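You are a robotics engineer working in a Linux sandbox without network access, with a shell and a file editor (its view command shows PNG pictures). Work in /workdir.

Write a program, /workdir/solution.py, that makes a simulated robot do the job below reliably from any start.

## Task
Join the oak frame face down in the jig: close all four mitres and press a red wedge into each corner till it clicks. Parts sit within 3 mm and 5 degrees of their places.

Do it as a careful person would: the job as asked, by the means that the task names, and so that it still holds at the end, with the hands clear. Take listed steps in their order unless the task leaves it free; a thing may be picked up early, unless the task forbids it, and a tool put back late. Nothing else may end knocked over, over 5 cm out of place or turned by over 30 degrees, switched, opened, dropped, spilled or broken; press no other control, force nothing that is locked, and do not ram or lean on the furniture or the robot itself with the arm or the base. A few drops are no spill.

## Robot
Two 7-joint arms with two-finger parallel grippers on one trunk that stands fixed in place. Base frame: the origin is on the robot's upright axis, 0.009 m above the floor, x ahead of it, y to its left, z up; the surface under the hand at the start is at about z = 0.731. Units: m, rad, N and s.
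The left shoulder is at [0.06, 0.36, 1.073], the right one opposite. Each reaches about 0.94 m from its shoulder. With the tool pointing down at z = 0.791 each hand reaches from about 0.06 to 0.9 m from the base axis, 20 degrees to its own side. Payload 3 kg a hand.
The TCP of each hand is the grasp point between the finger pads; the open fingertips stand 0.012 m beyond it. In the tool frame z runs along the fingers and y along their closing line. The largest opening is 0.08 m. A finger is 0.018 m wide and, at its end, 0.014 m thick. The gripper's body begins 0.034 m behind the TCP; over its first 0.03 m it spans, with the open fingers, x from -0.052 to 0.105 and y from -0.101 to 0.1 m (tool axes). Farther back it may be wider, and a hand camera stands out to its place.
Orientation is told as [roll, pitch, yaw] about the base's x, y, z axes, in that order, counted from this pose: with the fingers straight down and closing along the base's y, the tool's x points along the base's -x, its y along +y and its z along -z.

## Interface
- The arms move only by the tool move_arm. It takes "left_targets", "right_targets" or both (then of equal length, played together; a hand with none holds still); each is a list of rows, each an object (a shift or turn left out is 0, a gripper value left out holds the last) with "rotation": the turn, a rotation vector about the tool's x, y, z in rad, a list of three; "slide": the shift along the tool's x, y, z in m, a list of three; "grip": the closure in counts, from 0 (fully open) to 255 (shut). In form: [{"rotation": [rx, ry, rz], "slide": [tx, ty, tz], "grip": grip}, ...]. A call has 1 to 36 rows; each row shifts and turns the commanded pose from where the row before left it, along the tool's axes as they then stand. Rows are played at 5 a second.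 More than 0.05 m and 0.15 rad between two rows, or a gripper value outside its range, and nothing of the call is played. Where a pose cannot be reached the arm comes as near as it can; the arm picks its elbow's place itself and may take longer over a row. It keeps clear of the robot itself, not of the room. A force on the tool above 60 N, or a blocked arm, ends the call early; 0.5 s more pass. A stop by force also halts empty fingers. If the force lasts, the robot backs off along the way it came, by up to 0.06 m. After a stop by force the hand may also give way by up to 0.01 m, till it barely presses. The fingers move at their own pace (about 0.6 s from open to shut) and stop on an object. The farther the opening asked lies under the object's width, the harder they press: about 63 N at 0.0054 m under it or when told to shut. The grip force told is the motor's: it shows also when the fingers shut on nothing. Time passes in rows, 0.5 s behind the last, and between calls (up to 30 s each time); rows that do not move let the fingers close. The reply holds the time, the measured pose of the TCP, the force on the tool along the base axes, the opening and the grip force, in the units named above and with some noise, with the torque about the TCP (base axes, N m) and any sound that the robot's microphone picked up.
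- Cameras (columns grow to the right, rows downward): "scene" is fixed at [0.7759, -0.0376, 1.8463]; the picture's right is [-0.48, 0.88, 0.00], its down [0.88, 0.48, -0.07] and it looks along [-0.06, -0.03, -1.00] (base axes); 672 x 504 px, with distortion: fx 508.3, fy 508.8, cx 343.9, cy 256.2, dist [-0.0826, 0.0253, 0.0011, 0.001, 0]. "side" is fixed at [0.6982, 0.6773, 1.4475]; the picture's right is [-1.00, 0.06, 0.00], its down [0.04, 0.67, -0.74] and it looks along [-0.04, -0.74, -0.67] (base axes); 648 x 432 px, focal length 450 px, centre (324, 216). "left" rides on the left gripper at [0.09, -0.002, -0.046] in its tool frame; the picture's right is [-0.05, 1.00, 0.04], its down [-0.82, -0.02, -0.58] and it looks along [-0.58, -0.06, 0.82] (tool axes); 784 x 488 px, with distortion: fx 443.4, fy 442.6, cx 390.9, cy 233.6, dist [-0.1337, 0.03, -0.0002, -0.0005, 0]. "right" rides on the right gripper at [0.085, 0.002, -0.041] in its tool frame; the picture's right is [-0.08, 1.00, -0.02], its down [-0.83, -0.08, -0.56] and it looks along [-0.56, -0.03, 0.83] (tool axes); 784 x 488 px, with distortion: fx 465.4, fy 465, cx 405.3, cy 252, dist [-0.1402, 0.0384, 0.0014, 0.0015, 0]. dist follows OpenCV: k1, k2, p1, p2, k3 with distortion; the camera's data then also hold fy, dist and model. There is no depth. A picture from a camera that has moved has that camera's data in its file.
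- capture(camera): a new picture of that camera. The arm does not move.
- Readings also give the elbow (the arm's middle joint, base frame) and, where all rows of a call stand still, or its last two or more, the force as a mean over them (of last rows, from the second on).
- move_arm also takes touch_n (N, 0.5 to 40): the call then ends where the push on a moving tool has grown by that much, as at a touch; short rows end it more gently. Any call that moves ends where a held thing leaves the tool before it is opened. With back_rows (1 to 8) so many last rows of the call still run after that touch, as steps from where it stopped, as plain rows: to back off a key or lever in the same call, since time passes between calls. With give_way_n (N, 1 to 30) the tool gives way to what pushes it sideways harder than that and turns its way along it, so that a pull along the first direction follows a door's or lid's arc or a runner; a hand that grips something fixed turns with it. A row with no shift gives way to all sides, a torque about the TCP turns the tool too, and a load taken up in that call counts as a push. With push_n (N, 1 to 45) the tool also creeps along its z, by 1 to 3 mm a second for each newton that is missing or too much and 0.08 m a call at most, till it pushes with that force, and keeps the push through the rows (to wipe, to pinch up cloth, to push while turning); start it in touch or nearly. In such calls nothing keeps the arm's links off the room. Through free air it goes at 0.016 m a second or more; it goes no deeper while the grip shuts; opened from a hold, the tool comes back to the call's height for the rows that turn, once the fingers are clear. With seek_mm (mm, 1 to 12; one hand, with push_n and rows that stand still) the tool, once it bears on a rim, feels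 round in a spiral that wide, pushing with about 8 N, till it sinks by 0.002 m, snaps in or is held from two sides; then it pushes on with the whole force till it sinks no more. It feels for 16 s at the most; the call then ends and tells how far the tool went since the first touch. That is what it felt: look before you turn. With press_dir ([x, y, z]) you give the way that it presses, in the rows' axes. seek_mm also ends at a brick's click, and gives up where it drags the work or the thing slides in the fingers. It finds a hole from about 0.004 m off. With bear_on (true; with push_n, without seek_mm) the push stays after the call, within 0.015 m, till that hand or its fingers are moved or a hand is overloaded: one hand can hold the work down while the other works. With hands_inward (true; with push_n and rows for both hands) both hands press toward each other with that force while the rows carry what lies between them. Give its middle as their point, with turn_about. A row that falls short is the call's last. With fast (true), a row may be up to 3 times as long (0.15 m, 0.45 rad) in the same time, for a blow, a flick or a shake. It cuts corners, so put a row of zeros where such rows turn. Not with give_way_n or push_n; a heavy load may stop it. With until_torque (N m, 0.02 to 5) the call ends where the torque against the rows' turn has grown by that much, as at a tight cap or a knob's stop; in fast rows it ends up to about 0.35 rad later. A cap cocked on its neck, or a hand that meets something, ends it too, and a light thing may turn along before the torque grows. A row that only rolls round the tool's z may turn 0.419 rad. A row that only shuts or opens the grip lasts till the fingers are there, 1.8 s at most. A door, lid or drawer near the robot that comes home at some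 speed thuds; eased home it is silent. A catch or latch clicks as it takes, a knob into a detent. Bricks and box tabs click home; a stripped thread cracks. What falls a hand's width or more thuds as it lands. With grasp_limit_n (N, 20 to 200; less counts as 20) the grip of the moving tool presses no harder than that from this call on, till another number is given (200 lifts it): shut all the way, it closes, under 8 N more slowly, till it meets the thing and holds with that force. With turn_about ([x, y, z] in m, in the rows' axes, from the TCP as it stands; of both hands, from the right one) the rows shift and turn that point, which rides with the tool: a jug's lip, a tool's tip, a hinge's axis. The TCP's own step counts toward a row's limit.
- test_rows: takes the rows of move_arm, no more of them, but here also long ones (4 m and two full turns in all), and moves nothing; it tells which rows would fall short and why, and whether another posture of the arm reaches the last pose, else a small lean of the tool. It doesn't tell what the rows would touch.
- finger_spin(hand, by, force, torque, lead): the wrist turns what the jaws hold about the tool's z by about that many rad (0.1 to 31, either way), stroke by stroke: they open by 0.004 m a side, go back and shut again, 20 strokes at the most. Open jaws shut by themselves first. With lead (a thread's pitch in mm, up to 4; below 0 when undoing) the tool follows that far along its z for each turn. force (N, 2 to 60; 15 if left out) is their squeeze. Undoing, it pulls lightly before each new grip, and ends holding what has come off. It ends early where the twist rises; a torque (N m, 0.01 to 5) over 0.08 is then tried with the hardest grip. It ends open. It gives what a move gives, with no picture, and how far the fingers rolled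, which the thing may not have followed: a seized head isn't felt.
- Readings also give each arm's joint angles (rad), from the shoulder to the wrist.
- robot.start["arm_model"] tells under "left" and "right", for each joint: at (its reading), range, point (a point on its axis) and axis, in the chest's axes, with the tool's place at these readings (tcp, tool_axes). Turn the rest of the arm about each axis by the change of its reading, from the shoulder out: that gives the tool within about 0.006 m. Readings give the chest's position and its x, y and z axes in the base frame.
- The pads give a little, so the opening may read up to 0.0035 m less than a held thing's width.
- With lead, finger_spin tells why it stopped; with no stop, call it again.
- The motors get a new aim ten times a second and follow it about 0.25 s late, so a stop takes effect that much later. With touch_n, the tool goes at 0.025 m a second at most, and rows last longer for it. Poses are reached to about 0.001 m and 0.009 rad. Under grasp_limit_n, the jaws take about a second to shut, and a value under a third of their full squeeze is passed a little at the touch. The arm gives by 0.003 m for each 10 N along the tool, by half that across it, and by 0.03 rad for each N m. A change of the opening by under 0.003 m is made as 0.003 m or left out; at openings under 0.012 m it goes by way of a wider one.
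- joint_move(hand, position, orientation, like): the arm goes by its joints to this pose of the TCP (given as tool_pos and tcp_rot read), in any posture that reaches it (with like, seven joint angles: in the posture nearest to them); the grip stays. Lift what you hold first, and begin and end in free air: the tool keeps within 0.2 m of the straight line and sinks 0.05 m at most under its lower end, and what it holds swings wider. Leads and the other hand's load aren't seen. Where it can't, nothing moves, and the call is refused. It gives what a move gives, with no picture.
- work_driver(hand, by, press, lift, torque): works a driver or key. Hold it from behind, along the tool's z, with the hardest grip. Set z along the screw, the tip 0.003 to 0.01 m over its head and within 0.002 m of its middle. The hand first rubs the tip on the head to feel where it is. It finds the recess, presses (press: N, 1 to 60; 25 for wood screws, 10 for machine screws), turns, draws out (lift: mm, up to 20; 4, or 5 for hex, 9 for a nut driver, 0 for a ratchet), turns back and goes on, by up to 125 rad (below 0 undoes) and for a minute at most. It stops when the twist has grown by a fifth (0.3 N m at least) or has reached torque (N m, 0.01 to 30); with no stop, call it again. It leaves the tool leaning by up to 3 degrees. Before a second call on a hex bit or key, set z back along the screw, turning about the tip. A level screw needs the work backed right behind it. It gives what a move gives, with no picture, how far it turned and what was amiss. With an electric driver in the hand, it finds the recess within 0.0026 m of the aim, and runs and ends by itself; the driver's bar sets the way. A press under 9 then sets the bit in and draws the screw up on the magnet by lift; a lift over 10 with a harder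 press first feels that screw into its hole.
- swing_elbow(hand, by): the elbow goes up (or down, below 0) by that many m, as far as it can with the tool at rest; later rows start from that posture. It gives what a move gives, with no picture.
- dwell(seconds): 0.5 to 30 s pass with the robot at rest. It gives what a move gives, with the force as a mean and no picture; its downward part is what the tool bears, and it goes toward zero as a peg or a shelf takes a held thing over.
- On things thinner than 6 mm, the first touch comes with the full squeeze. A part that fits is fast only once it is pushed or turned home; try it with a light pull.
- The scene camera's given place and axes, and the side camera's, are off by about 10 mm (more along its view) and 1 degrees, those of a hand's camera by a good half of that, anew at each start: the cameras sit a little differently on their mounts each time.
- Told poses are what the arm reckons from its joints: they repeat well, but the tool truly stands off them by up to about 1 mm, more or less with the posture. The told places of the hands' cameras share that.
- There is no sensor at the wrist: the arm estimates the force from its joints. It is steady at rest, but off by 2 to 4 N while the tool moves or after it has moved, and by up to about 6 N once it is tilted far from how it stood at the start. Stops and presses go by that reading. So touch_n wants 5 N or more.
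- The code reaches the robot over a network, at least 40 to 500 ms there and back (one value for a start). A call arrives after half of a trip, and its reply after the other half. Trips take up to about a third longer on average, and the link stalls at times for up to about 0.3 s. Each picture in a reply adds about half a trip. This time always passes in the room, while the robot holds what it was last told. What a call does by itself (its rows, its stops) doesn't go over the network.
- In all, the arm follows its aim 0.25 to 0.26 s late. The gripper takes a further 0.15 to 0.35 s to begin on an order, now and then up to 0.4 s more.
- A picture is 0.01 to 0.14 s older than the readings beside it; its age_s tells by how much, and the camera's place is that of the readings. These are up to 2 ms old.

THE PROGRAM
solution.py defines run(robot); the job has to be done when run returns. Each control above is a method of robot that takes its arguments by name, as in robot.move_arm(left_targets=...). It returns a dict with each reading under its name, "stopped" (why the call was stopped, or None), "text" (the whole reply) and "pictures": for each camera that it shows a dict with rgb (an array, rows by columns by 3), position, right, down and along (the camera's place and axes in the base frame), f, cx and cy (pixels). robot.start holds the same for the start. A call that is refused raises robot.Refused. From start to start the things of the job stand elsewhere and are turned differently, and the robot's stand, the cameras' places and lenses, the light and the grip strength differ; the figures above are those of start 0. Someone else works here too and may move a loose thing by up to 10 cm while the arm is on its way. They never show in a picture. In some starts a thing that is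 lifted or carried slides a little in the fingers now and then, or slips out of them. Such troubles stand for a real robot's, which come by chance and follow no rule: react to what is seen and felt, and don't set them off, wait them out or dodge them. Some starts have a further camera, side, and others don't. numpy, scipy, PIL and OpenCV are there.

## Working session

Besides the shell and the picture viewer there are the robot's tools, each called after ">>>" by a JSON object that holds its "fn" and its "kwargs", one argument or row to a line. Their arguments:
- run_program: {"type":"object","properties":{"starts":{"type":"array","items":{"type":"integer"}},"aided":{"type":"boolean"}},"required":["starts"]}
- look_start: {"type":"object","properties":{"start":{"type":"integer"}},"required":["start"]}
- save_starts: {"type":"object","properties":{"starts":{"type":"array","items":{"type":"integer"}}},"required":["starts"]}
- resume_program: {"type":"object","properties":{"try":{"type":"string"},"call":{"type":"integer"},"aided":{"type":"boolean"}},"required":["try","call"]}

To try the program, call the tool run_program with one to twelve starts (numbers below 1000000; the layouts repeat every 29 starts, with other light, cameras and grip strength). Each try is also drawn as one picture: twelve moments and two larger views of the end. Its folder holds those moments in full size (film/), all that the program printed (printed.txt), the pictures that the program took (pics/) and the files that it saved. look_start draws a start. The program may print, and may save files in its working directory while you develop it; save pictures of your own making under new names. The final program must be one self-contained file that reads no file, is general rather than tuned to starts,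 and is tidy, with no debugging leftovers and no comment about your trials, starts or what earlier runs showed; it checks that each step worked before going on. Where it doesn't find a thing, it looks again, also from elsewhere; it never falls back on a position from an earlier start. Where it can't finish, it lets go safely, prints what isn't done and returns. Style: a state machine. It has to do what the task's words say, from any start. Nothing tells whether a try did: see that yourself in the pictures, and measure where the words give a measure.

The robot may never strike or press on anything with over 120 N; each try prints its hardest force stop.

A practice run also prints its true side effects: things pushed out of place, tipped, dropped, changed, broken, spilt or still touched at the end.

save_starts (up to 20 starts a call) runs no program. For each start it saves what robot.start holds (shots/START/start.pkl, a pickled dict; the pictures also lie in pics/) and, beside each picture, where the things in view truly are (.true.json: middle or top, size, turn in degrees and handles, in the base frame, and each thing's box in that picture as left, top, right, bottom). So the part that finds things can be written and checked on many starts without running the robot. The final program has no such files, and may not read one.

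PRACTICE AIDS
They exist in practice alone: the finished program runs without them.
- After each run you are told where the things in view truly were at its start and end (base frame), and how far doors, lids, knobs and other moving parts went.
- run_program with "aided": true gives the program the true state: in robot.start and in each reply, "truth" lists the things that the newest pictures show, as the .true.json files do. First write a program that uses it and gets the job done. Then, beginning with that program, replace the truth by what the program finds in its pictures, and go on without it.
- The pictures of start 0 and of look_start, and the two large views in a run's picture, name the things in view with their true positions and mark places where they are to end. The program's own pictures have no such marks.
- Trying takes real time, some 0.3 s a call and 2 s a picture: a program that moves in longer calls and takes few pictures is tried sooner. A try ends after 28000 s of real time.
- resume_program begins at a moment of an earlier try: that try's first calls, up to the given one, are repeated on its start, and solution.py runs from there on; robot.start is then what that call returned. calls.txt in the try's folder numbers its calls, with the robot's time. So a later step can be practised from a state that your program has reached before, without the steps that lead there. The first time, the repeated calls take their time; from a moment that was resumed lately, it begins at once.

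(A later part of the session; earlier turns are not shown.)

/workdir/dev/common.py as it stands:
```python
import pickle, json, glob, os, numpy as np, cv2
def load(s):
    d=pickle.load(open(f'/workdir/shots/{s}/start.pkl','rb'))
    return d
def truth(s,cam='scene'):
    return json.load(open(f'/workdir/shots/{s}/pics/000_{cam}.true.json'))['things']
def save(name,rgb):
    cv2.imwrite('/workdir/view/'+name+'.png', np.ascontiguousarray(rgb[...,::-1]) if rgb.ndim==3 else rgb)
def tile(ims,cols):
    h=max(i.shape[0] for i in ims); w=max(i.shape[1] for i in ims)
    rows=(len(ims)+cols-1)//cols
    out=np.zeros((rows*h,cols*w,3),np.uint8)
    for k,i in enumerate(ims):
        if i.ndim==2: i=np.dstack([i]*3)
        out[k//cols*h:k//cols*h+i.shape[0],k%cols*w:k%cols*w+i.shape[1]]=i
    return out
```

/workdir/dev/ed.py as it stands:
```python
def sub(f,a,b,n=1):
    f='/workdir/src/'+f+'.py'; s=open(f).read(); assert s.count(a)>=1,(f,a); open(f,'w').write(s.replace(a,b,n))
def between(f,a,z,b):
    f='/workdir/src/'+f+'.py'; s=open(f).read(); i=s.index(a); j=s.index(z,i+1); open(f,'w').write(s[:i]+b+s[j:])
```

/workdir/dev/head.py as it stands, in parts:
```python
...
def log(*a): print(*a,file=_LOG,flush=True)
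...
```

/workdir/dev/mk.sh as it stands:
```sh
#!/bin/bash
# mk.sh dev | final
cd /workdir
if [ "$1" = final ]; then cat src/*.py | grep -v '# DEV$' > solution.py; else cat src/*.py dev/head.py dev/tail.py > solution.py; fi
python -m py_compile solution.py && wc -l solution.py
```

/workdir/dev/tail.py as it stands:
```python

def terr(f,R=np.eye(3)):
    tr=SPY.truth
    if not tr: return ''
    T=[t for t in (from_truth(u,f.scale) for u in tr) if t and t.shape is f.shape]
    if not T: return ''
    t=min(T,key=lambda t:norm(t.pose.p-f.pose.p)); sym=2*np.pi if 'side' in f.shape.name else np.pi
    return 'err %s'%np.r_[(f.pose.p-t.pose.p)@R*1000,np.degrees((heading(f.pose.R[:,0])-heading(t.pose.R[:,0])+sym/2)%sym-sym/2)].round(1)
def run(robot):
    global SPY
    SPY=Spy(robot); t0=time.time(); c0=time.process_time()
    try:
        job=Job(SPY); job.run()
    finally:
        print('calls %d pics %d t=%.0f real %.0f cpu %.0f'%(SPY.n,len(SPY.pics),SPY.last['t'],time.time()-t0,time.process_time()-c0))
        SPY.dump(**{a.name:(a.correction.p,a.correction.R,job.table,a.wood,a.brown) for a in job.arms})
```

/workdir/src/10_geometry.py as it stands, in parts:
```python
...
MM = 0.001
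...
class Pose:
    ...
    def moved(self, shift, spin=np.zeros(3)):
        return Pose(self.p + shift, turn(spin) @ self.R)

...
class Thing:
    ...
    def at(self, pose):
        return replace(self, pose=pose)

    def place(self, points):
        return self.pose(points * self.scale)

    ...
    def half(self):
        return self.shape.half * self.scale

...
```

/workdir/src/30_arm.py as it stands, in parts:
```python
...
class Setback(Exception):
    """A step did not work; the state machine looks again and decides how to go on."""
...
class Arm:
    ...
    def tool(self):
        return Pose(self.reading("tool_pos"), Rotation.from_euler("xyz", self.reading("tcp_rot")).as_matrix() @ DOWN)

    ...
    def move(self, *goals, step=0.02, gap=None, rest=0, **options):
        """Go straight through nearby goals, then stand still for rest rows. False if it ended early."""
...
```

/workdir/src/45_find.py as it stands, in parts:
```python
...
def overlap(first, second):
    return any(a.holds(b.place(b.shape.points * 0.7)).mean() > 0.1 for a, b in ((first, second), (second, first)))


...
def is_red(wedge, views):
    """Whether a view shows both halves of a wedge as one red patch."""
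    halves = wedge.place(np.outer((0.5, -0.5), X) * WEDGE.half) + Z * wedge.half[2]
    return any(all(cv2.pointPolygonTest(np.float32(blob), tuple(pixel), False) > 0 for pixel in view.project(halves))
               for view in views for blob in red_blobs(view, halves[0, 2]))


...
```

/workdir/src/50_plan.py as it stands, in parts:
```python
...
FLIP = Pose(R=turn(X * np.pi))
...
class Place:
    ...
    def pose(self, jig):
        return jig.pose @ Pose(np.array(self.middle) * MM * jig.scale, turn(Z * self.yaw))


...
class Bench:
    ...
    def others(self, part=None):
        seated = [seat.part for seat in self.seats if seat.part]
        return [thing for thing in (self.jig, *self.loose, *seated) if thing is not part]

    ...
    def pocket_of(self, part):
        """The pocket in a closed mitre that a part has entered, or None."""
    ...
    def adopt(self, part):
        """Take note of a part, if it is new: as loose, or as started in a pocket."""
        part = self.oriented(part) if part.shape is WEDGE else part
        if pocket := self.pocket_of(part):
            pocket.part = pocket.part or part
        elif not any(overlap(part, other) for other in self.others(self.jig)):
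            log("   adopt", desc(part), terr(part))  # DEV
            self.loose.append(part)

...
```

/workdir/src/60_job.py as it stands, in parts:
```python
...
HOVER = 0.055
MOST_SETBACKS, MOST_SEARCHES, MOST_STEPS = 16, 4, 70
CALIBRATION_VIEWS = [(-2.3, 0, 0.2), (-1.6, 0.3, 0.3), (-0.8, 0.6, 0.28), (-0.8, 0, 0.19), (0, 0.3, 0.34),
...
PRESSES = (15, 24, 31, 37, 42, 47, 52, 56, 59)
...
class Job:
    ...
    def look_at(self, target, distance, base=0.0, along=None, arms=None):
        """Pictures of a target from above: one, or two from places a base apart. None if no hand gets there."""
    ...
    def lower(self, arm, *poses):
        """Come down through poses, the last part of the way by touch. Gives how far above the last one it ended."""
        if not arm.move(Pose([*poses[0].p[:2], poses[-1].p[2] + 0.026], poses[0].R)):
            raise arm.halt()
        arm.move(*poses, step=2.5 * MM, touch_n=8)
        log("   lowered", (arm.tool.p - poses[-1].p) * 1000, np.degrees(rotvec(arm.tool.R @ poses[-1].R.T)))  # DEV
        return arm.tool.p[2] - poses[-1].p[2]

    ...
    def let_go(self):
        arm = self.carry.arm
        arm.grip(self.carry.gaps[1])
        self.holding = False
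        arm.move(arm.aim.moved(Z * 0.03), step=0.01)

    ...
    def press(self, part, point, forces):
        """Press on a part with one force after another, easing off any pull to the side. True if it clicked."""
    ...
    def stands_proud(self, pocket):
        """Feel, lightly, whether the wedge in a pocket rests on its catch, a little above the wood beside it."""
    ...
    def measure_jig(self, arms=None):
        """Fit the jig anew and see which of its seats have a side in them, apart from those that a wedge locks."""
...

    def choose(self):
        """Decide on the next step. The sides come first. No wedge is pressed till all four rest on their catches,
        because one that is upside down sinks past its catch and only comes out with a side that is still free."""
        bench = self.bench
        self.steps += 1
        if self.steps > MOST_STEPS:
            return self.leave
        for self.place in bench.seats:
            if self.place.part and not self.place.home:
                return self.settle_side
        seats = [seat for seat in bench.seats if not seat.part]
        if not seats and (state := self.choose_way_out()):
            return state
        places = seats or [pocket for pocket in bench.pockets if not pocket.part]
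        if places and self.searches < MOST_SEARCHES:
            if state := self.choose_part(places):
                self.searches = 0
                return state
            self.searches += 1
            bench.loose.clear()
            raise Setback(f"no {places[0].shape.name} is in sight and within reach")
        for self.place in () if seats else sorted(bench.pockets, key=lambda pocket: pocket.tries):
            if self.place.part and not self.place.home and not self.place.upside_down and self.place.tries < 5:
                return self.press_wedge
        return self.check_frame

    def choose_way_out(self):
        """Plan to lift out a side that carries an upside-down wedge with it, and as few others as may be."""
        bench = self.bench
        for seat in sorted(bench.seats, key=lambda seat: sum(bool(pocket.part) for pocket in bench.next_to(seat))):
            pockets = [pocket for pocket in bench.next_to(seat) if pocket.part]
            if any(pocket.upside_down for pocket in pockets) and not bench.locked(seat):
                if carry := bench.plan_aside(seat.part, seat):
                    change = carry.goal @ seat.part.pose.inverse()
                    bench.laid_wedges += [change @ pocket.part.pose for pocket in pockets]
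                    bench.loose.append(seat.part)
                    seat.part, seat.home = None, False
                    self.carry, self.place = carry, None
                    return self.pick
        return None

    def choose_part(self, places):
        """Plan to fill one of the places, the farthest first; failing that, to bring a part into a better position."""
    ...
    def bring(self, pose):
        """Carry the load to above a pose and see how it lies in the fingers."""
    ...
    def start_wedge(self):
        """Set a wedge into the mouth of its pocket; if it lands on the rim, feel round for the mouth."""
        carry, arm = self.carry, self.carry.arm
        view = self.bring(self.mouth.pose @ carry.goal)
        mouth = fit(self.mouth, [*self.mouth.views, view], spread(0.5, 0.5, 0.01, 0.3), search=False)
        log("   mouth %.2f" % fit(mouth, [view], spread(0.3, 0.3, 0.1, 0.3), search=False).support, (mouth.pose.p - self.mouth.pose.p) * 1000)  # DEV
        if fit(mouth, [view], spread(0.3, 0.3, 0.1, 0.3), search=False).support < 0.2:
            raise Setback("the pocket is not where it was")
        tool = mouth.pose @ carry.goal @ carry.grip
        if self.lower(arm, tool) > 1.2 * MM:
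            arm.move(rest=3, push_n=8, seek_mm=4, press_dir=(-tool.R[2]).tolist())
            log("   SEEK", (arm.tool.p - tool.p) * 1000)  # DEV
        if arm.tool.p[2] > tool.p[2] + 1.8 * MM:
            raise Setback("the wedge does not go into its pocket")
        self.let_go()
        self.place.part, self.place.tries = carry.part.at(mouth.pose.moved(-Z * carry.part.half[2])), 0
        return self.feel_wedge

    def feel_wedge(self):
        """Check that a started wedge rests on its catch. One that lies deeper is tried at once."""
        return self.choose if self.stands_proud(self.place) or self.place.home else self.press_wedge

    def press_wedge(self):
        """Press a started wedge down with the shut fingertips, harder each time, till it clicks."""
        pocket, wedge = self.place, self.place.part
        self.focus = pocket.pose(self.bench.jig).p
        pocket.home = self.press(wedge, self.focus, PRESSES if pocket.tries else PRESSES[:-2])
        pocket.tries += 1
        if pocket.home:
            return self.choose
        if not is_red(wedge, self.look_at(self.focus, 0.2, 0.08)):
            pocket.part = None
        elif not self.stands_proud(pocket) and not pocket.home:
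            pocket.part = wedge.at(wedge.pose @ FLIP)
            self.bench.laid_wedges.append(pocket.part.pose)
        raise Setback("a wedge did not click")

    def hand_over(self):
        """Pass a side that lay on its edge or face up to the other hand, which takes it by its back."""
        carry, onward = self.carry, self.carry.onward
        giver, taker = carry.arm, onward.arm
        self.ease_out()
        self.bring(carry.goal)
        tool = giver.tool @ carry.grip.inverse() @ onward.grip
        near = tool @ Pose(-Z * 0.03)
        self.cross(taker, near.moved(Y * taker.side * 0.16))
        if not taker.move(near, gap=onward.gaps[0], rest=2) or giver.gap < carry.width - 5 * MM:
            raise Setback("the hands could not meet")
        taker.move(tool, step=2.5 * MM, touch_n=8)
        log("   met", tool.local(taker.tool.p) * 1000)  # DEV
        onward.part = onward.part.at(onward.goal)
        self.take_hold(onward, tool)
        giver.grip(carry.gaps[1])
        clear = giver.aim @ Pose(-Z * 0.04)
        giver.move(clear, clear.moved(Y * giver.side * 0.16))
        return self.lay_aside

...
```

```bash
cd /workdir && cat src/10_geometry.py src/30_arm.py
```

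```text
"""Join the oak frame in its jig: lay in the four mitred sides, then press a wedge into each corner.

The hand cameras are calibrated on the table's grain, and things are measured by fitting their edges to the pictures.
Bench keeps what is known and plans grips and pushes. Job is the state machine; its usual course is

    find_jig > calibrate > fit_jig > survey > choose
    choose > sight_place > pick > lay_side                     for each side
    choose > sight_place > pick > start_wedge > feel_wedge     for each wedge
    choose > press_wedge                                       for each wedge
    choose > check_frame > leave

A step that fails its check leads to recover > survey > choose. Parts that lie badly are first brought into a better
position by lay_aside, hand_over, shove or settle_side.
"""
import copy
import itertools
from collections import namedtuple
from dataclasses import dataclass, replace
from functools import cached_property, lru_cache

import cv2
import numpy as np
from scipy import ndimage
from scipy.optimize import least_squares
from scipy.spatial.transform import Rotation

MM = 0.001
X, Y, Z = np.eye(3)


# ---------------------------------------------------------------- geometry

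def turn(vector):
    return Rotation.from_rotvec(vector).as_matrix()


def rotvec(matrix):
    return Rotation.from_matrix(matrix).as_rotvec()


def norm(vector):
    return np.linalg.norm(vector, axis=-1)


def unit(vector):
    return vector / np.maximum(norm(vector), 1e-12)[..., None]


def heading(vector):
    return np.arctan2(vector[1], vector[0])


def wrap(angle):
    return (angle + np.pi) % (2 * np.pi) - np.pi


def nearest_axis(vector):
    return np.sign(vector) * np.eye(3)[abs(vector).argmax()]


def lattice(*axes):
    return np.stack(np.meshgrid(*axes, indexing="ij"), -1).astype(float)


class Pose:
    """A place p and axes R. Poses chain with @; calling one maps points out of its frame."""

    def __init__(self, p=np.zeros(3), R=np.eye(3)):
        self.p, self.R = np.array(p, float), R

    def __matmul__(self, other):
        return Pose(self(other.p), self.R @ other.R)

    def __call__(self, points):
        return points @ self.R.T + self.p

    def local(self, points):
        return (points - self.p) @ self.R

    def inverse(self):
        return Pose(-self.p @ self.R, self.R.T)

    def moved(self, shift, spin=np.zeros(3)):
        return Pose(self.p + shift, turn(spin) @ self.R)

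    def differs(self, other, distance=0.1 * MM, angle=0.001):
        return norm(self.p - other.p) > distance or norm(rotvec(self.R.T @ other.R)) > angle


class Shape:
    """A solid made of upright prisms on one floor, given in mm at nominal size."""

    CELL = 0.2 * MM

    def __init__(self, name, floor, prisms, spacing):
        self.name, self.floor = name, floor * MM
        self.prisms = [(np.array(outline, float) * MM, top * MM) for outline, top in prisms]
        self.corners = np.array([[*xy, z] for outline, top in self.prisms
                                 for xy in outline for z in (self.floor, top)])
        self.half = abs(self.corners).max(0)
        self.origin = -self.half[:2] - MM
        self.tops = np.full(np.ceil(-2 * self.origin / self.CELL).astype(int), -1, np.float32)
        for outline, top in self.prisms:
            cells = np.round((outline - self.origin)[:, ::-1] / self.CELL * 16).astype(np.int32)
            cv2.fillPoly(self.tops, [cells], top, shift=4)
        self.points, self.tangents, self.outward = self.sample_edges(spacing * MM)

    def holds(self, points):
        cells = np.round((points[..., :2] - self.origin) / self.CELL).astype(int)
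        cells = np.clip(cells, 0, np.array(self.tops.shape) - 1)
        return (points[..., 2] > self.floor) & (points[..., 2] < self.tops[cells[..., 0], cells[..., 1]])

    def sample_edges(self, spacing):
        """Points on the convex edges, with the edge's direction and the way out of the solid."""
        points, tangents = [], []
        for outline, top in self.prisms:
            for a, b in zip(outline, np.roll(outline, -1, 0)):
                for start, end in np.array([[[*a, top], [*b, top]], [[*a, self.floor], [*b, self.floor]],
                                            [[*a, self.floor], [*a, top]]]):
                    length = norm(end - start)
                    count = max(2, round(min(length / spacing, 2.5 * np.sqrt(length / spacing))))
                    points += [start + (end - start) * (k + 1) / (count + 1) for k in range(count)]
                    tangents += [unit(end - start)] * count
        points, tangents = np.array(points), np.array(tangents)
        across = unit(np.cross(tangents, [0.3, 0.5, 0.8]))
        angles = np.linspace(0, 2 * np.pi, 24, endpoint=False)[:, None, None]
        ring = np.cos(angles) * across + np.sin(angles) * np.cross(tangents, across)
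        inside = self.holds(points + MM * ring)
        convex = (inside.mean(0) < 0.4) & inside.any(0)
        return points[convex], tangents[convex], -unit((ring * inside[..., None]).sum(0))[convex]


class Rim(Shape):
    """The mouth of a hole: of its edges only the upper ones are looked for."""

    def sample_edges(self, spacing):
        edges = super().sample_edges(spacing)
        return [part[edges[0][:, 2] == 0] for part in edges]


def rectangle(x0, x1, y0, y1):
    return [(x0, y0), (x1, y0), (x1, y1), (x0, y1)]


def mirrored(outline):
    return list(outline) + [(-x, y) for x, y in reversed(outline)]


def side_shape(name, length):
    """A side face down: x along it, its outer face at -y, the rabbet at +y, a pocket in each mitre."""
    end = length / 2
    mouth, along, inward = np.array([end - 15, -3]), unit(np.array([-1, 1])), unit(np.array([-1, -1]))
    pocket = [mouth + a * along + b * inward for a, b in ((-4.25, 0), (-6.7, 10.2), (6.7, 10.2), (4.25, 0))]
    tip, heel = (end, -18), (end - 36, 18)
    return Shape(name, -11, [(mirrored([tip, heel]), -2.7), (mirrored([tip, *pocket, (end - 29, 11)]), 11)], 2.5)


def jig_shape():
    """The plate with two bars at each corner; the origin is in the plate's upper face."""
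    bars = [(np.array(bar) * signs, 12) for signs in itertools.product((1, -1), repeat=2)
            for bar in (rectangle(65, 122.3, 87.3, 97.3), rectangle(112.3, 122.3, 45.3, 85.4))]
    return Shape("jig", -14, [(rectangle(-130, 130, -105, 105), -1)] + bars, 6)


def bow_tie(length, end, waist):
    return [(length, -end), (length, end), (0, waist), (-length, end), (-length, -end), (0, -waist)]


LONG, SHORT, JIG = side_shape("long side", 220), side_shape("short side", 170), jig_shape()
WEDGE = Shape("wedge", -6.4, [(bow_tie(10, 6.35, 4.1), 6.4)], 2)
POCKET = Rim("pocket", -2, [(bow_tie(10.2, 6.7, 4.25), 0)], 1.5)


@dataclass(eq=False)
class Thing:
    """A shape at a pose and a scale. support is the share of its edges that the views confirm."""
    shape: Shape
    pose: Pose
    scale: float
    support: float = 0.0
    views: tuple = ()

    def at(self, pose):
        return replace(self, pose=pose)

    def place(self, points):
        return self.pose(points * self.scale)

    def holds(self, points):
        return self.shape.holds(self.pose.local(points) / self.scale)

    @property
    def half(self):
        return self.shape.half * self.scale

    @property
    def corners(self):
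        return self.place(self.shape.corners)

    @property
    def edges(self):
        return self.place(self.shape.points)

    @property
    def foot(self):
        return self.corners[:, 2].min()


# ---------------------------------------------------------------- arms

DOWN = np.diag([-1.0, 1.0, -1.0])
OPEN = 0.08
TIP = 0.012
GIVE = np.array([0.35, 0.35, 0.48]) * MM  # how far an arm yields to a newton


class Setback(Exception):
    """A step did not work; the state machine looks again and decides how to go on."""


def attitude(yaw, lean=np.zeros(3)):
    """Tool axes with the fingers down, turned by yaw, then leaning about a level axis."""
    return turn(lean) @ turn(Z * yaw) @ DOWN


def yaw_and_lean(R):
    axis = np.cross(R[:, 2], Z)
    lean = unit(axis) * np.arctan2(norm(axis), -R[2, 2])
    return heading((turn(-lean) @ R @ DOWN)[:, 0]), lean


def box(x, y, z):
    return lattice(x, y, z).reshape(-1, 3)


class Arm:
    """One arm with its gripper and its camera. aim is the pose that it was last told to take."""

    UPPER, FORE, WRIST, HAND = 0.327, 0.393, 0.088, 0.207

    def __init__(self, robot, name):
        self.robot, self.name, self.reply = robot, name, robot.start
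        self.model = {key: np.array(value, float) for key, value in robot.start["arm_model"][name].items()}
        self.chest = Pose(robot.start["chest position"], np.transpose(robot.start["chest axes"]))
        self.shoulder = self.chest(self.model["point"][0])
        self.side = np.sign(self.shoulder[1])
        self.rest = Pose(self.shoulder + [0.3, 0, 0.13], attitude(0))
        self.aim = self.tool
        self.mount = self.tool.inverse() @ View(robot.start["pictures"][name]).told
        self.correction, self.wood, self.brown = Pose(), None, None
        self.clicks = 0

    def reading(self, key):
        return np.array(self.reply[f"{self.name}_{key}"], float)

    @property
    def tool(self):
        return Pose(self.reading("tool_pos"), Rotation.from_euler("xyz", self.reading("tcp_rot")).as_matrix() @ DOWN)

    @property
    def gap(self):
        return float(self.reading("finger_gap"))

    @property
    def force(self):
        return self.reading("contact_force")

    def posture(self, pose):
        """For a tool pose: the wrist's distance from the shoulder, its bend, and its roll from mid-range."""
        axis = pose.R[:, 2]
        line = pose.p - self.HAND * axis - self.shoulder
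        ahead = unit(line - axis * (line @ axis))
        line = line - self.WRIST * ahead
        stretch = norm(line)
        cosine = (stretch ** 2 + self.FORE ** 2 - self.UPPER ** 2) / (2 * stretch * self.FORE)
        droop = 0.21 + np.arccos(min(1.0, cosine))
        forearm = np.cos(droop) * unit(line) - np.sin(droop) * unit(Z - line * line[2] / stretch ** 2)
        return stretch, forearm @ ahead, wrap(heading(-forearm @ pose.R) + self.side * np.pi / 4)

    def leeway(self, pose):
        """How much farther out the wrist may go; near the shoulder, the arm stays within the robot's width."""
        ahead, out, up = pose(-Z * self.HAND) - self.shoulder
        return 0.06 + 2 * max(0, ahead - 0.6 * up - 0.42) - self.side * out

    def slack(self, pose, least_bend=0.25):
        """The room that the arm has to spare at a tool pose; below 0 it is out of reach or out of its lane."""
        stretch, bend, roll = self.posture(pose)
        hand, wrist = self.side * pose.p[1], self.side * pose(-Z * self.HAND)[1]
        lane = min(max(hand, abs(self.shoulder[1])) + 0.05 - wrist, min(hand, wrist) + 0.2, self.leeway(pose))
        return min(0.712 - stretch, stretch - 0.3, (bend - least_bend) / 4, (2.55 - abs(roll)) / 4, lane)

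    def chain(self, angles):
        """The tool's pose and the elbow's place at these joint angles."""
        model, links = self.model, [self.chest]
        for point, R in zip(model["point"], turn(model["axis"] * (angles - model["at"])[:, None])):
            links.append(links[-1] @ Pose(point - R @ point, R))
        return links[-1] @ Pose(model["tcp"], model["tool_axes"].T), links[3](model["point"][3])

    def joints(self, pose):
        """Joint angles for a tool pose, with the elbow up and no farther out than the shoulder."""
        def misfit(angles):
            tool, elbow = self.chain(angles)
            outboard = np.maximum(0, self.side * np.array([elbow[1] - self.shoulder[1], angles[0] / 4]) + 0.01)
            return [*300 * (tool.p - pose.p), *50 * (tool.R - pose.R).ravel(), *40 * outboard, 0.4 * angles[2]]

        low, high = self.model["range"].T
        roll = (low[6] + high[6]) / 2 + self.side * self.posture(pose)[2]
        guess = np.clip([0.2, 0.3, 0, 2, 0, 1, roll], low + 0.1, high - 0.1)
        return least_squares(misfit, guess, bounds=(low + 0.05, high - 0.02), ftol=1e-4, max_nfev=80).x

    def path(self, goal, step, swing, start=None):
        """Poses on the straight way to a goal, turning the way round that the wrist allows."""
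        start = start or self.aim
        (yaw, lean), (end_yaw, end_lean) = yaw_and_lean(start.R), yaw_and_lean(goal.R)
        bearing = heading(goal.p - self.shoulder) - heading(start.p - self.shoulder)
        rough = self.posture(goal)[2] - self.posture(start)[2] + bearing
        spin = rough + wrap(end_yaw - yaw - rough)
        count = int(max(norm(goal.p - start.p) / step, (abs(spin) + 2 * norm(end_lean - lean)) / swing)) + 1
        return [Pose(start.p + t * (goal.p - start.p), attitude(yaw + t * spin, lean + t * (end_lean - lean)))
                for t in np.arange(1, count + 1) / count]

    def note(self, reply, aim):
        """Take in the reply to a move. False if the move ended early."""
        self.reply = reply
        self.clicks += any(sound in str(reply.get("heard")) for sound in ("snap", "click"))
        whole = not reply["stopped"] and not any("out of reach" in key for key in reply)
        self.aim = aim if whole else self.tool
        return whole

    def halt(self):
        return Setback(self.reply["stopped"] or f"the {self.name} arm fell short of its goal")

    def stage(self, goal):
        """The next pose on the way to a goal and its joint angles, so near that the elbow does not swing out."""
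        now = self.reading("joint angles")
        for step in (0.2, 0.1, 0.05, 0.025):
            pose, *later = self.path(goal, step, 1.6)
            pose = pose.moved(Y * self.side * min(0, self.leeway(pose))) if later else pose
            angles = self.joints(pose)
            out = [self.side * self.chain(now + t * (angles - now))[1][1] for t in np.linspace(0, 1, 5)]
            if max(out) < max(out[0], out[-1], abs(self.shoulder[1])) + 8 * MM:
                break
        return pose, angles

    def travel(self, goal):
        """Go to a pose through free air: by the joints or, where that is refused, in rows."""
        while self.aim.differs(goal):
            pose, angles = self.stage(goal)
            euler = Rotation.from_matrix(pose.R @ DOWN).as_euler("xyz")
            try:
                arrived = self.note(self.robot.joint_move(hand=self.name, position=pose.p.tolist(),
                                                          orientation=euler.tolist(), like=angles.tolist()), pose)
            except self.robot.Refused:
                log("!! refused")  # DEV
                arrived = self.move(pose)
            if not arrived:
                raise self.halt()

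    def move(self, *goals, step=0.02, gap=None, rest=0, **options):
        """Go straight through nearby goals, then stand still for rest rows. False if it ended early."""
        poses = [self.aim]
        for goal in goals:
            poses += self.path(goal, step, 0.14, poses[-1])
        poses += poses[-1:] * rest
        rows = [{"rotation": rotvec(a.R.T @ b.R).tolist(), "slide": a.local(b.p).tolist()}
                for a, b in zip(poses, poses[1:])]
        if gap is not None:
            rows[0]["grip"] = int(np.clip(round(255 * (1 - gap / OPEN)), 0, 255))
        return all(self.note(self.robot.move_arm(**{f"{self.name}_targets": rows[k:k + 36]}, **options), poses[-1])
                   for k in range(0, len(rows), 36))

    def grip(self, gap):
        self.move(gap=gap, rest=3)

    def look(self):
        self.move(rest=1)
        view = View(self.robot.capture(camera=self.name)["pictures"][self.name], self)
        for side in (1, -1):
            span = side * (self.gap / 2 - 2 * MM), side * (self.gap / 2 + 0.028)
            view.cover(self.tool(box((-0.013, 0.013), span, (-0.03, TIP + 2 * MM))))
        return view

    def viewpoint(self, target, distance, yaw, tilt):
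        """The tool pose that has a target in the middle of the picture; tilt turns the camera downward."""
        R = attitude(yaw) @ turn(Y * tilt)
        return Pose(target - R @ self.mount(Z * distance), R)
```

```bash
cd /workdir/dev && cat > e40.py <<'EOF'
from ed import *
between('50_plan','@dataclass(eq=False)\nclass Place:','    @property\n    def upside_down','''@dataclass(eq=False)
class Place:
    """Where a part belongs in the jig, the part that is there, whether it is home, and the tries to settle it.
    Of a wedge also: whether it went straight in, and whether it has been felt to rest on its catch."""
    shape: Shape
    middle: tuple
    yaw: float
    part: Thing = None
    home: bool = False
    tries: int = 0
    straight_in: bool = False
    on_catch: bool = False

''')
sub('50_plan','''        if pocket := self.pocket_of(part):
            pocket.part = pocket.part or part
        elif not any(overlap(part, other) for other in self.others(self.jig)):''','''        pocket = self.pocket_of(part)
        if pocket and not pocket.part:
            pocket.part, pocket.straight_in, pocket.on_catch = part, False, False
        elif not pocket and not any(overlap(part, other) for other in self.others(self.jig)):''')
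between('60_job','    def choose(self):','    def choose_way_out','''    def choose(self):
        """Decide on the next step. The sides come first. A wedge that is upside down sinks past its catch and only
        comes out with a side that is still free, so pressing waits for all four and begins with the most doubtful."""
        bench = self.bench
        self.steps += 1
        if self.steps > MOST_STEPS:
            return self.leave
        for self.place in bench.seats:
            if self.place.part and not self.place.home:
                return self.settle_side
        seats = [seat for seat in bench.seats if not seat.part]
        started = [pocket for pocket in bench.pockets
                   if pocket.part and not (seats or pocket.home or pocket.upside_down)]
        for self.place in started:
            if not self.place.on_catch:
                return self.feel_wedge
        if not seats and (state := self.choose_way_out()):
            return state
        places = seats or [pocket for pocket in bench.pockets if not pocket.part]
        if places and self.searches < MOST_SEARCHES:
            if state := self.choose_part(places):
                self.searches = 0
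                return state
            self.searches += 1
            bench.loose.clear()
            raise Setback(f"no {places[0].shape.name} is in sight and within reach")
        self.place = max(started, key=lambda pocket: (pocket.tries, not pocket.straight_in), default=None)
        return self.press_wedge if self.place else self.check_frame

''')
between('60_job','        tool = mouth.pose @ carry.goal @ carry.grip\n','    def hand_over','''        tool = mouth.pose @ carry.goal @ carry.grip
        pocket.straight_in = self.lower(arm, tool) < 1.2 * MM
        if not pocket.straight_in:
            arm.move(rest=3, push_n=8, seek_mm=4, press_dir=(-tool.R[2]).tolist())
            log("   SEEK", (arm.tool.p - tool.p) * 1000)  # DEV
        if arm.tool.p[2] > tool.p[2] + 1.8 * MM:
            raise Setback("the wedge does not go into its pocket")
        self.let_go()
        pocket.part, pocket.tries, pocket.on_catch = carry.part.at(mouth.pose.moved(-Z * carry.part.half[2])), 0, False
        if not pocket.straight_in:
            self.measure_jig([arm])
        return self.feel_wedge if pocket.part else self.survey

    def feel_wedge(self):
        """Check that a started wedge rests on its catch. One that lies deeper is pressed at once.
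        If that was in vain, or if several presses were, it is taken to be upside down."""
        pocket = self.place
        self.focus = pocket.pose(self.bench.jig).p
        pocket.on_catch = pocket.tries < MOST_PRESSES and self.stands_proud(pocket)
        if pocket.on_catch or pocket.home:
            return self.choose
        if not pocket.tries:
            return self.press_wedge
        pocket.part = pocket.part.at(pocket.part.pose @ FLIP)
        self.bench.laid_wedges.append(pocket.part.pose)
        return self.choose

    def press_wedge(self):
        """Press a started wedge down with the shut fingertips, harder each time, till it clicks."""
        pocket = self.place
        self.focus = pocket.pose(self.bench.jig).p
        pocket.home = self.press(pocket.part, self.focus, PRESSES if pocket.tries else PRESSES[:-2])
        pocket.tries, pocket.on_catch = pocket.tries + 1, False
        if pocket.home:
            return self.choose
        self.measure_jig()
        if pocket.part and not is_red(pocket.part, self.look_at(pocket.part.pose.p, 0.2, 0.08)):
            pocket.part = None
        raise Setback("a wedge did not click")

''')
sub('60_job','''        carry, arm = self.carry, self.carry.arm
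        view = self.bring(self.mouth.pose @ carry.goal)''','''        carry, arm, pocket = self.carry, self.carry.arm, self.place
        view = self.bring(self.mouth.pose @ carry.goal)''')
sub('60_job','MOST_SETBACKS, MOST_SEARCHES, MOST_STEPS = 16, 4, 70','MOST_SETBACKS, MOST_SEARCHES, MOST_PRESSES, MOST_STEPS = 20, 4, 3, 80')
EOF
python e40.py && cd .. && dev/mk.sh dev && cat runs/031_start2012/log.txt | cut -c1-200 | head -80
```

```text
1915 solution.py
== find_jig
  #1 t=1.5 join l 0  p [ 419.4  283.6 1108.9] r [-0.11 -0.11  0.  ] F [2.0, 1.0, -1.0] E [ -53.  340. 1379.] gap 80.2 0N  
  #2 t=2.9 join l 0  p [ 359.8  359.8 1203.3] r [-0.06 -0.17  0.  ] F [1.1, -0.5, -2.1] E [-117.  351. 1348.] gap 80.2 0N  
  #3 t=4.5 join r 0  p [ 415.8 -282.5 1105.8] r [ 0.11 -0.17  0.11] F [0.6, 1.7, 1.4] E [ -55. -353. 1379.] gap 80.2 0N  
  #4 t=5.9 join r 0  p [ 360.1 -360.5 1203.4] r [ 0.11 -0.17  0.11] F [0.6, 0.2, 0.6] E [-117. -357. 1348.] gap 80.2 0N  
  #5 capture scene -> pic 0
jig guess jig p=[719.  -54.5 754. ] rpy=[  0.    0.  107.5] s=1.0000 sup=0.88
== calibrate
  #6 t=10.5 join l 0  p [ 434.7  254.5 1090.8] r [  0.29   0.   -69.39] F [-0.3, -0.8, -0.1] E [ -30.  333. 1386.] gap 80.2 0N  
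  #7 t=12.8 join l 0  p [509.5 148.4 978.8] r [  -0.11    0.11 -138.83] F [-0.7, 0.5, 0.8] E [ 126.  325. 1391.] gap 80.2 0N  
  #8 t=14.8 join l 0  p [583.8  43.2 866.2] r [  0.11  -0.11 151.49] F [-0.1, 0.0, -1.3] E [ 289.  323. 1303.] gap 80.2 0N  
  #9 t=15.8 move l 1  p [583.7  43.2 866.2] r [  0.11  -0.11 151.72] F [-0.08, -0.03, -1.18] E [ 289.  323. 1303.] gap 80.2 0N  
  #10 capture left -> pic 1
  #11 t=18.3 join l 0  p [566.5  55.  962.7] r [   0.11   17.19 -168.39] F [-0.3, 1.6, 1.0] E [ 199.  318. 1365.] gap 80.2 0N  
  #12 t=19.3 move l 1  p [566.4  54.7 962.6] r [   0.     17.19 -168.51] F [-0.22, 1.58, 1.08] E [ 199.  318. 1365.] gap 80.2 0N  
  #13 capture left -> pic 2
  #14 t=21.6 join l 0  p [546.8  25.6 947.9] r [  -3.38   23.72 -146.1 ] F [0.2, 0.7, 0.0] E [ 229.  306. 1347.] gap 80.2 0N  
  #15 t=23.4 join l 0  p [527.6  -3.4 933.3] r [   0.11   34.38 -122.21] F [1.0, 0.6, -1.1] E [ 287.  298. 1300.] gap 80.2 0N  
  #16 t=24.4 move l 1  p [527.5  -3.4 933.3] r [   0.     34.38 -122.38] F [0.94, 0.71, -1.1] E [ 287.  298. 1300.] gap 80.2 0N  
  #17 capture left -> pic 3
  #18 t=26.8 join l 0  p [571.   58.6 858.3] r [  -0.11   -0.11 -122.61] F [-0.1, 0.8, 1.5] E [ 280.  323. 1312.] gap 80.2 0N  
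  #19 t=27.8 move l 1  p [570.7  58.3 858.2] r [  -0.11    0.   -122.61] F [-0.2, 0.74, 1.36] E [ 280.  323. 1312.] gap 80.2 0N  
  #20 capture left -> pic 4
  #21 t=30.3 join l 0  p [ 556.2   54.4 1002. ] r [  0.29  17.07 -76.78] F [0.6, 0.3, 0.0] E [ 239.  313. 1342.] gap 80.2 0N  
  #22 t=31.3 move l 1  p [ 556.1   54.2 1001.8] r [  0.23  17.19 -76.89] F [0.57, 0.23, 0.08] E [ 239.  313. 1342.] gap 80.2 0N  
  #23 capture left -> pic 5
  #24 t=33.4 join l 0  p [585.6  33.9 922.6] r [ -3.5   23.72 -54.43] F [0.1, 0.9, -0.4] E [ 331.  310. 1248.] gap 80.2 0N  
  #25 t=35.5 join l 0  p [615.6  13.8 843. ] r [ -0.11  34.43 -31.  ] F [0.4, -0.7, -0.8] E [ 373.  266. 1082.] gap 80.2 0N  
  #26 t=36.5 move l 1  p [615.5  14.  843. ] r [  0.    34.43 -31.  ] F [0.37, -0.71, -0.72] E [ 373.  266. 1082.] gap 80.2 0N  
  #27 capture left -> pic 6
  #28 t=40.1 join l 0  p [515.9  69.7 936.1] r [ -0.17  -0.17 -31.  ] F [0.0, -0.1, -0.7] E [ 190.  317. 1370.] gap 80.2 0N  
  #29 t=41.0 move l 1  p [515.9  69.3 936. ] r [ -0.11  -0.11 -31.11] F [0.14, -0.04, -0.79] E [ 190.  317. 1369.] gap 80.2 0N  
  #30 capture left -> pic 7
  #31 t=42.9 join l 0  p [553.3  56.4 948.4] r [-4.41 10.49 -8.19] F [-0.8, 0.2, 0.5] E [ 236.  316. 1345.] gap 80.2 0N  
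  #32 t=44.4 join l 0  p [590.8  44.8 962.1] r [ 0.   22.98 15.18] F [-0.3, -0.1, -0.3] E [ 289.  320. 1302.] gap 80.2 0N  
  #33 t=45.4 move l 1  p [590.9  44.9 962.3] r [-0.11 22.86 15.01] F [-0.27, -0.04, -0.21] E [ 289.  320. 1303.] gap 80.2 0N  
  #34 capture left -> pic 8
  #35 t=48.4 join l 0  p [561.8  31.6 866.8] r [ 0.11 -0.11 55.18] F [1.7, 0.0, 1.4] E [ 278.  313. 1312.] gap 80.2 0N  
  #36 t=49.4 move l 1  p [561.8  31.6 866.6] r [ 0.11  0.   55.12] F [1.65, 0.2, 1.18] E [ 278.  313. 1312.] gap 80.2 0N  
  #37 capture left -> pic 9
calib 1408 [ -4.68  -3.4  -10.66  -4.78  -1.41  -5.46 730.54] 0.17017539382615365 0.1546844033626286
  #38 t=54.1 join l 0  p [494.6 140.7 978.6] r [-0.11  0.17 36.78] F [0.4, 0.2, -0.2] E [ 114.  322. 1393.] gap 80.2 0N  
  #39 t=55.9 join l 0  p [ 427.2  250.4 1091.2] r [-0.11  0.   18.51] F [1.2, -0.7, -1.0] E [ -37.  331. 1383.] gap 80.2 0N  
  #40 t=57.6 join l 0  p [ 359.6  359.4 1203. ] r [0. 0. 0.] F [0.5, -0.2, -2.1] E [-116.  352. 1348.] gap 80.2 0N  
  #41 t=59.4 join r 0  p [ 424.9 -287.8 1089.9] r [  0.     0.06 -21.77] F [-0.7, 0.2, 0.2] E [ -42. -351. 1383.] gap 80.2 0N  
  #42 t=61.2 join r 0  p [ 489.7 -216.1  977.1] r [  0.11   0.   -42.97] F [0.1, -0.9, 1.5] E [  93. -347. 1398.] gap 80.2 0N  
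  #43 t=63.0 join r 0  p [ 554.4 -143.7  863.1] r [ -0.11   0.   -64.52] F [0.6, 0.4, 0.4] E [ 220. -289. 1349.] gap 80.2 0N  
  #44 t=64.1 move r 1  p [ 554.2 -144.   863.4] r [  0.    0.  -64.4] F [0.42, 0.15, 0.3] E [ 219. -289. 1349.] gap 80.2 0N  
  #45 capture right -> pic 10
  #46 t=66.8 join r 0  p [ 561.1 -162.4  958.9] r [  0.    17.19 -24.52] F [0.1, -0.3, 0.1] E [ 204. -316. 1363.] gap 80.2 0N  
  #47 t=67.8 move r 1  p [ 561.  -162.3  958.8] r [ -0.11  17.13 -24.58] F [-0.03, -0.29, 0.31] E [ 204. -315. 1363.] gap 80.2 0N  
  #48 capture right -> pic 11
  #49 t=69.6 join r 0  p [ 594.8 -151.2  944.3] r [-3.78 23.89 -2.29] F [-1.2, 0.1, 0.3] E [ 262. -289. 1320.] gap 80.2 0N  
  #50 t=71.4 join r 0  p [ 628.6 -140.4  930.3] r [ 0.11 34.32 21.31] F [0.1, 0.3, 1.1] E [ 316. -263. 1251.] gap 80.2 0N  
  #51 t=72.3 move r 1  p [ 628.7 -140.4  930.2] r [ 0.   34.32 21.2 ] F [0.06, 0.16, 1.13] E [ 316. -263. 1251.] gap 80.2 0N  
  #52 capture right -> pic 12
  #53 t=75.3 join r 0  p [ 562.3 -163.8  855.5] r [ 0.   -0.23 21.43] F [0.1, -0.5, 0.7] E [ 228. -297. 1346.] gap 80.2 0N  
  #54 t=76.3 move r 1  p [ 562.6 -163.9  855.3] r [ 0.   -0.11 21.43] F [0.28, -0.54, 0.53] E [ 228. -297. 1346.] gap 80.2 0N  
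  #55 capture right -> pic 13
  #56 t=78.6 join r 0  p [ 573.9 -170.   997.7] r [ 0.29 17.19 67.44] F [0.2, 1.1, 0.8] E [ 192. -304. 1366.] gap 80.2 0N  
  #57 t=79.6 move r 1  p [ 574.  -169.7  997.5] r [ 0.17 17.19 67.32] F [0.22, 1.01, 0.91] E [ 192. -304. 1366.] gap 80.2 0N  
  #58 capture right -> pic 14
  #59 t=81.4 join r 0  p [ 562.8 -133.2  918.4] r [-3.5  23.89 89.32] F [-1.1, 1.8, 1.2] E [ 210. -274. 1350.] gap 80.2 0N  
  #60 t=82.8 join r 0  p [552.4 -97.1 840.3] r [  0.    34.61 113.1 ] F [0.5, 1.6, 0.7] E [ 239. -232. 1314.] gap 80.2 0N  
  #61 t=83.8 move r 1  p [552.4 -97.1 840.3] r [  0.    34.49 112.99] F [0.52, 1.5, 0.78] E [ 239. -232. 1314.] gap 80.2 0N  
  #62 capture right -> pic 15
  #63 t=86.4 join r 0  p [ 600.  -201.6  931.8] r [  0.    -0.11 113.22] F [0.1, -0.2, 1.2] E [ 207. -320. 1362.] gap 80.2 0N  
  #64 t=87.4 move r 1  p [ 599.7 -201.5  931. ] r [  0.11   0.   113.22] F [0.07, 0.01, 0.9] E [ 207. -320. 1362.] gap 80.2 0N  
  #65 capture right -> pic 16
  #66 t=89.2 join r 0  p [ 576.6 -168.5  944.9] r [ -4.41  10.6  135.62] F [1.4, 1.3, 0.2] E [ 176. -318. 1376.] gap 80.2 0N  
  #67 t=90.6 join r 0  p [ 553.7 -135.6  957.7] r [  0.11  22.8  159.  ] F [-0.1, 0.4, 0.7] E [ 154. -316. 1383.] gap 80.2 0N  
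  #68 t=91.6 move r 1  p [ 554.  -135.9  957.7] r [  0.11  22.69 158.82] F [-0.01, 0.36, 0.57] E [ 154. -316. 1383.] gap 80.2 0N  
  #69 capture right -> pic 17
  #70 t=94.8 join r 0  p [ 578.7 -140.4  863.5] r [  -0.17    0.   -160.89] F [-0.2, 1.5, 1.1] E [ 235. -288. 1339.] gap 80.2 0N  
  #71 t=95.8 move r 1  p [ 578.7 -140.6  863.5] r [  -0.17    0.   -161.  ] F [-0.09, 1.67, 1.19] E [ 235. -288. 1339.] gap 80.2 0N  
  #72 capture right -> pic 18
calib 1383 [ -1.27   2.21  -0.94  -5.1    0.66  -4.28 730.3 ] 0.19022756152635145 0.15991842760477126
== fit_jig
  #73 t=102.2 join r 0  p [646.9 -96.3 998.8] r [   0.11   28.82 -179.91] F [-0.8, 0.5, 1.6] E [ 196. -300. 1364.] gap 80.2 0N  
  #74 t=103.3 move r 1  p [646.9 -96.7 998.7] r [   0.11   28.82 -179.91] F [-0.69, 0.59, 1.59] E [ 196. -300. 1364.] gap 80.2 0N  
```

```bash
cd /workdir && cat dev/lg.sh; cat dev/fp.py; cat dev/pics.py; ls runs | tail -30; cat runs/030_start2014/printed.txt; cat dev/head.py dev/tail.py
```

```text
#!/bin/bash
# lg.sh RUN : compact story of a log
grep -n -v '^  #' /workdir/runs/$1/log.txt | grep -vE ':(== (choose|sight_place|survey|pick|recover|lay_side|start_wedge|feel_wedge|press_wedge)|   (jig|seat|pocket|mouth|hover|lowered)|calib|jig guess|wedge 0)' | sed -E 's/ s=[0-9.]+//g; s/  +/ /g; s/\[ /[/g; s/(\.[0-9])[0-9]/\1/g' | cut -c1-${2:-170}
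# python fp.py RUN call... : pictures of a final-build run by call number
import sys,argparse
from common import *
ap=argparse.ArgumentParser(); ap.add_argument('run'); ap.add_argument('idx',nargs='*',type=int); ap.add_argument('-c',type=int,default=3); ap.add_argument('-s',type=float,default=.6)
a=ap.parse_args(); R='/workdir/runs/'+a.run
C=[l.split() for l in open(R+'/calls.txt')]; caps=[int(c[0]) for c in C if c[3]=='capture']
F=[f for f in sorted(glob.glob(R+'/pics/*.png'),key=lambda f:int(os.path.basename(f).split('_')[0])) if '/000_' not in f]
if not a.idx: print(''.join(' C%s '%c[0] if c[3]=='capture' else c[3][0] for c in C)); sys.exit()
print(len(F),len(caps)); ims=[]
for i in a.idx:
    im=cv2.resize(cv2.imread(F[caps.index(i)])[...,::-1],None,fx=a.s,fy=a.s,interpolation=cv2.INTER_AREA)
    cv2.putText(im,str(i),(4,18),0,.6,(0,255,255),2); ims.append(im)
save('p',tile(ims,a.c))
# python pics.py RUN idx... [-c cols] [-s scale] -> view/p.png
import sys,argparse
from common import *
ap=argparse.ArgumentParser(); ap.add_argument('run'); ap.add_argument('idx',nargs='+',type=int); ap.add_argument('-c',type=int,default=2); ap.add_argument('-s',type=float,default=1); ap.add_argument('-b',nargs=4,type=int); ap.add_argument('-o',default='p')
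a=ap.parse_args()
d=pickle.load(open(glob.glob('/workdir/runs/%s*/log.pkl'%a.run)[0],'rb'))['pics']
ims=[]
for i in a.idx:
    im=np.array(d[i]['pic']['rgb'])
    if a.b: im=im[a.b[1]:a.b[3],a.b[0]:a.b[2]]
    im=cv2.resize(im,None,fx=a.s,fy=a.s,interpolation=cv2.INTER_CUBIC if a.s>1 else cv2.INTER_AREA)
    cv2.putText(im,str(i),(4,18),0,.6,(0,255,255),2); ims.append(im)
save(a.o,tile(ims,a.c)); print(len(d))
028_start870
028_start873
028_start875
028_start876
028_start878
028_start883
028_start894
028_start898
029_start1
029_start14
029_start22
029_start9
030_start2001
030_start2004
030_start2007
030_start2009
030_start2012
030_start2014
030_start2017
030_start2020
030_start2023
030_start2025
030_start2027
030_start2029
031_start2001
031_start2009
031_start2012
031_start2014
x_a
x_b
pick: the fingers met something beside the short side
The frame is joined and all four wedges are home.
import pickle, time
np.set_printoptions(suppress=True,linewidth=220,precision=2)
_LOG=open('log.txt','w')
def log(*a): print(*a,file=_LOG,flush=True)
def desc(t): return '%s p=%s rpy=%s s=%.4f sup=%.2f'%(t.shape.name,t.pose.p*1000,Rotation.from_matrix(t.pose.R).as_euler('xyz',degrees=True),t.scale,t.support)
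def from_truth(t,scale):
    n=t['name']; yaw=np.radians(t['yaw'])
    if 'jig' in n: return Thing(JIG,Pose(np.array(t['centre'])+[0,0,.001],turn(Z*yaw)),scale)
    if 'wedge' in n: return Thing(WEDGE,Pose(t['centre'],turn(Z*(yaw+np.pi/4))),scale)
    if 'oak' in n: return Thing(LONG if 'long' in n else SHORT,Pose(t['centre'],turn(Z*yaw)),scale)
class Spy:
    def __init__(s,r): s.r=r; s.start=r.start; s.Refused=r.Refused; s.pics=[]; s.n=0; s.last=r.start; s.truth=r.start.get('truth')
    def __getattr__(s,k):
        f=getattr(s.r,k)
        def call(**kw):
            d=f(**kw); s.n+=1
            if 'truth' in d: s.truth=d['truth']
            if k=='capture':
                s.pics.append(dict(n=s.n,cam=kw['camera'],pic=d['pictures'][kw['camera']],truth=d.get('truth'),read={a:b for a,b in s.last.items() if a not in('pictures','truth','arm_model')}))
                log('  #%d capture %s -> pic %d'%(s.n,kw['camera'],len(s.pics)-1))
            elif 't' in d:
                s.last=d
                h='left' if 'left_targets' in kw or kw.get('hand')=='left' else 'right'
                ex={a:b for a,b in d.items() if (a not in s.r.start or a=='heard') and 'allow' not in a and 'mean' not in a and a!='truth' and 'stopped' not in a}
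                log('  #%d t=%.1f %s %s'%(s.n,d['t'],k[:4],h[0]),len(kw.get(h+'_targets',())),{a:b for a,b in kw.items() if 'targets' not in a and k!='joint_move'} or '','p',np.array(d[h+'_tool_pos'])*1000,'r',np.degrees(d[h+'_tcp_rot']),'F',d.get(h+'_mean force',d[h+'_contact_force']),'E',np.round(np.array(d[h+'_elbow'])*1000),'gap %.1f %.0fN'%(d[h+'_finger_gap']*1000,d[h+'_finger_force']),(d['stopped'] or '').replace('the force on the tool changed by as much as was asked; the commanded pose now lies on the row\'s line, as far along as the tool got','TOUCH'),ex or '')
            else: log('  #%d'%s.n,k,d.get('text'))
            return d
        return call
    def dump(s,**extra): pickle.dump(dict(pics=s.pics,**extra),open('log.pkl','wb'))

def terr(f,R=np.eye(3)):
    tr=SPY.truth
    if not tr: return ''
    T=[t for t in (from_truth(u,f.scale) for u in tr) if t and t.shape is f.shape]
    if not T: return ''
    t=min(T,key=lambda t:norm(t.pose.p-f.pose.p)); sym=2*np.pi if 'side' in f.shape.name else np.pi
    return 'err %s'%np.r_[(f.pose.p-t.pose.p)@R*1000,np.degrees((heading(f.pose.R[:,0])-heading(t.pose.R[:,0])+sym/2)%sym-sym/2)].round(1)
def run(robot):
    global SPY
    SPY=Spy(robot); t0=time.time(); c0=time.process_time()
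    try:
        job=Job(SPY); job.run()
    finally:
        print('calls %d pics %d t=%.0f real %.0f cpu %.0f'%(SPY.n,len(SPY.pics),SPY.last['t'],time.time()-t0,time.process_time()-c0))
        SPY.dump(**{a.name:(a.correction.p,a.correction.R,job.table,a.wood,a.brown) for a in job.arms})
```

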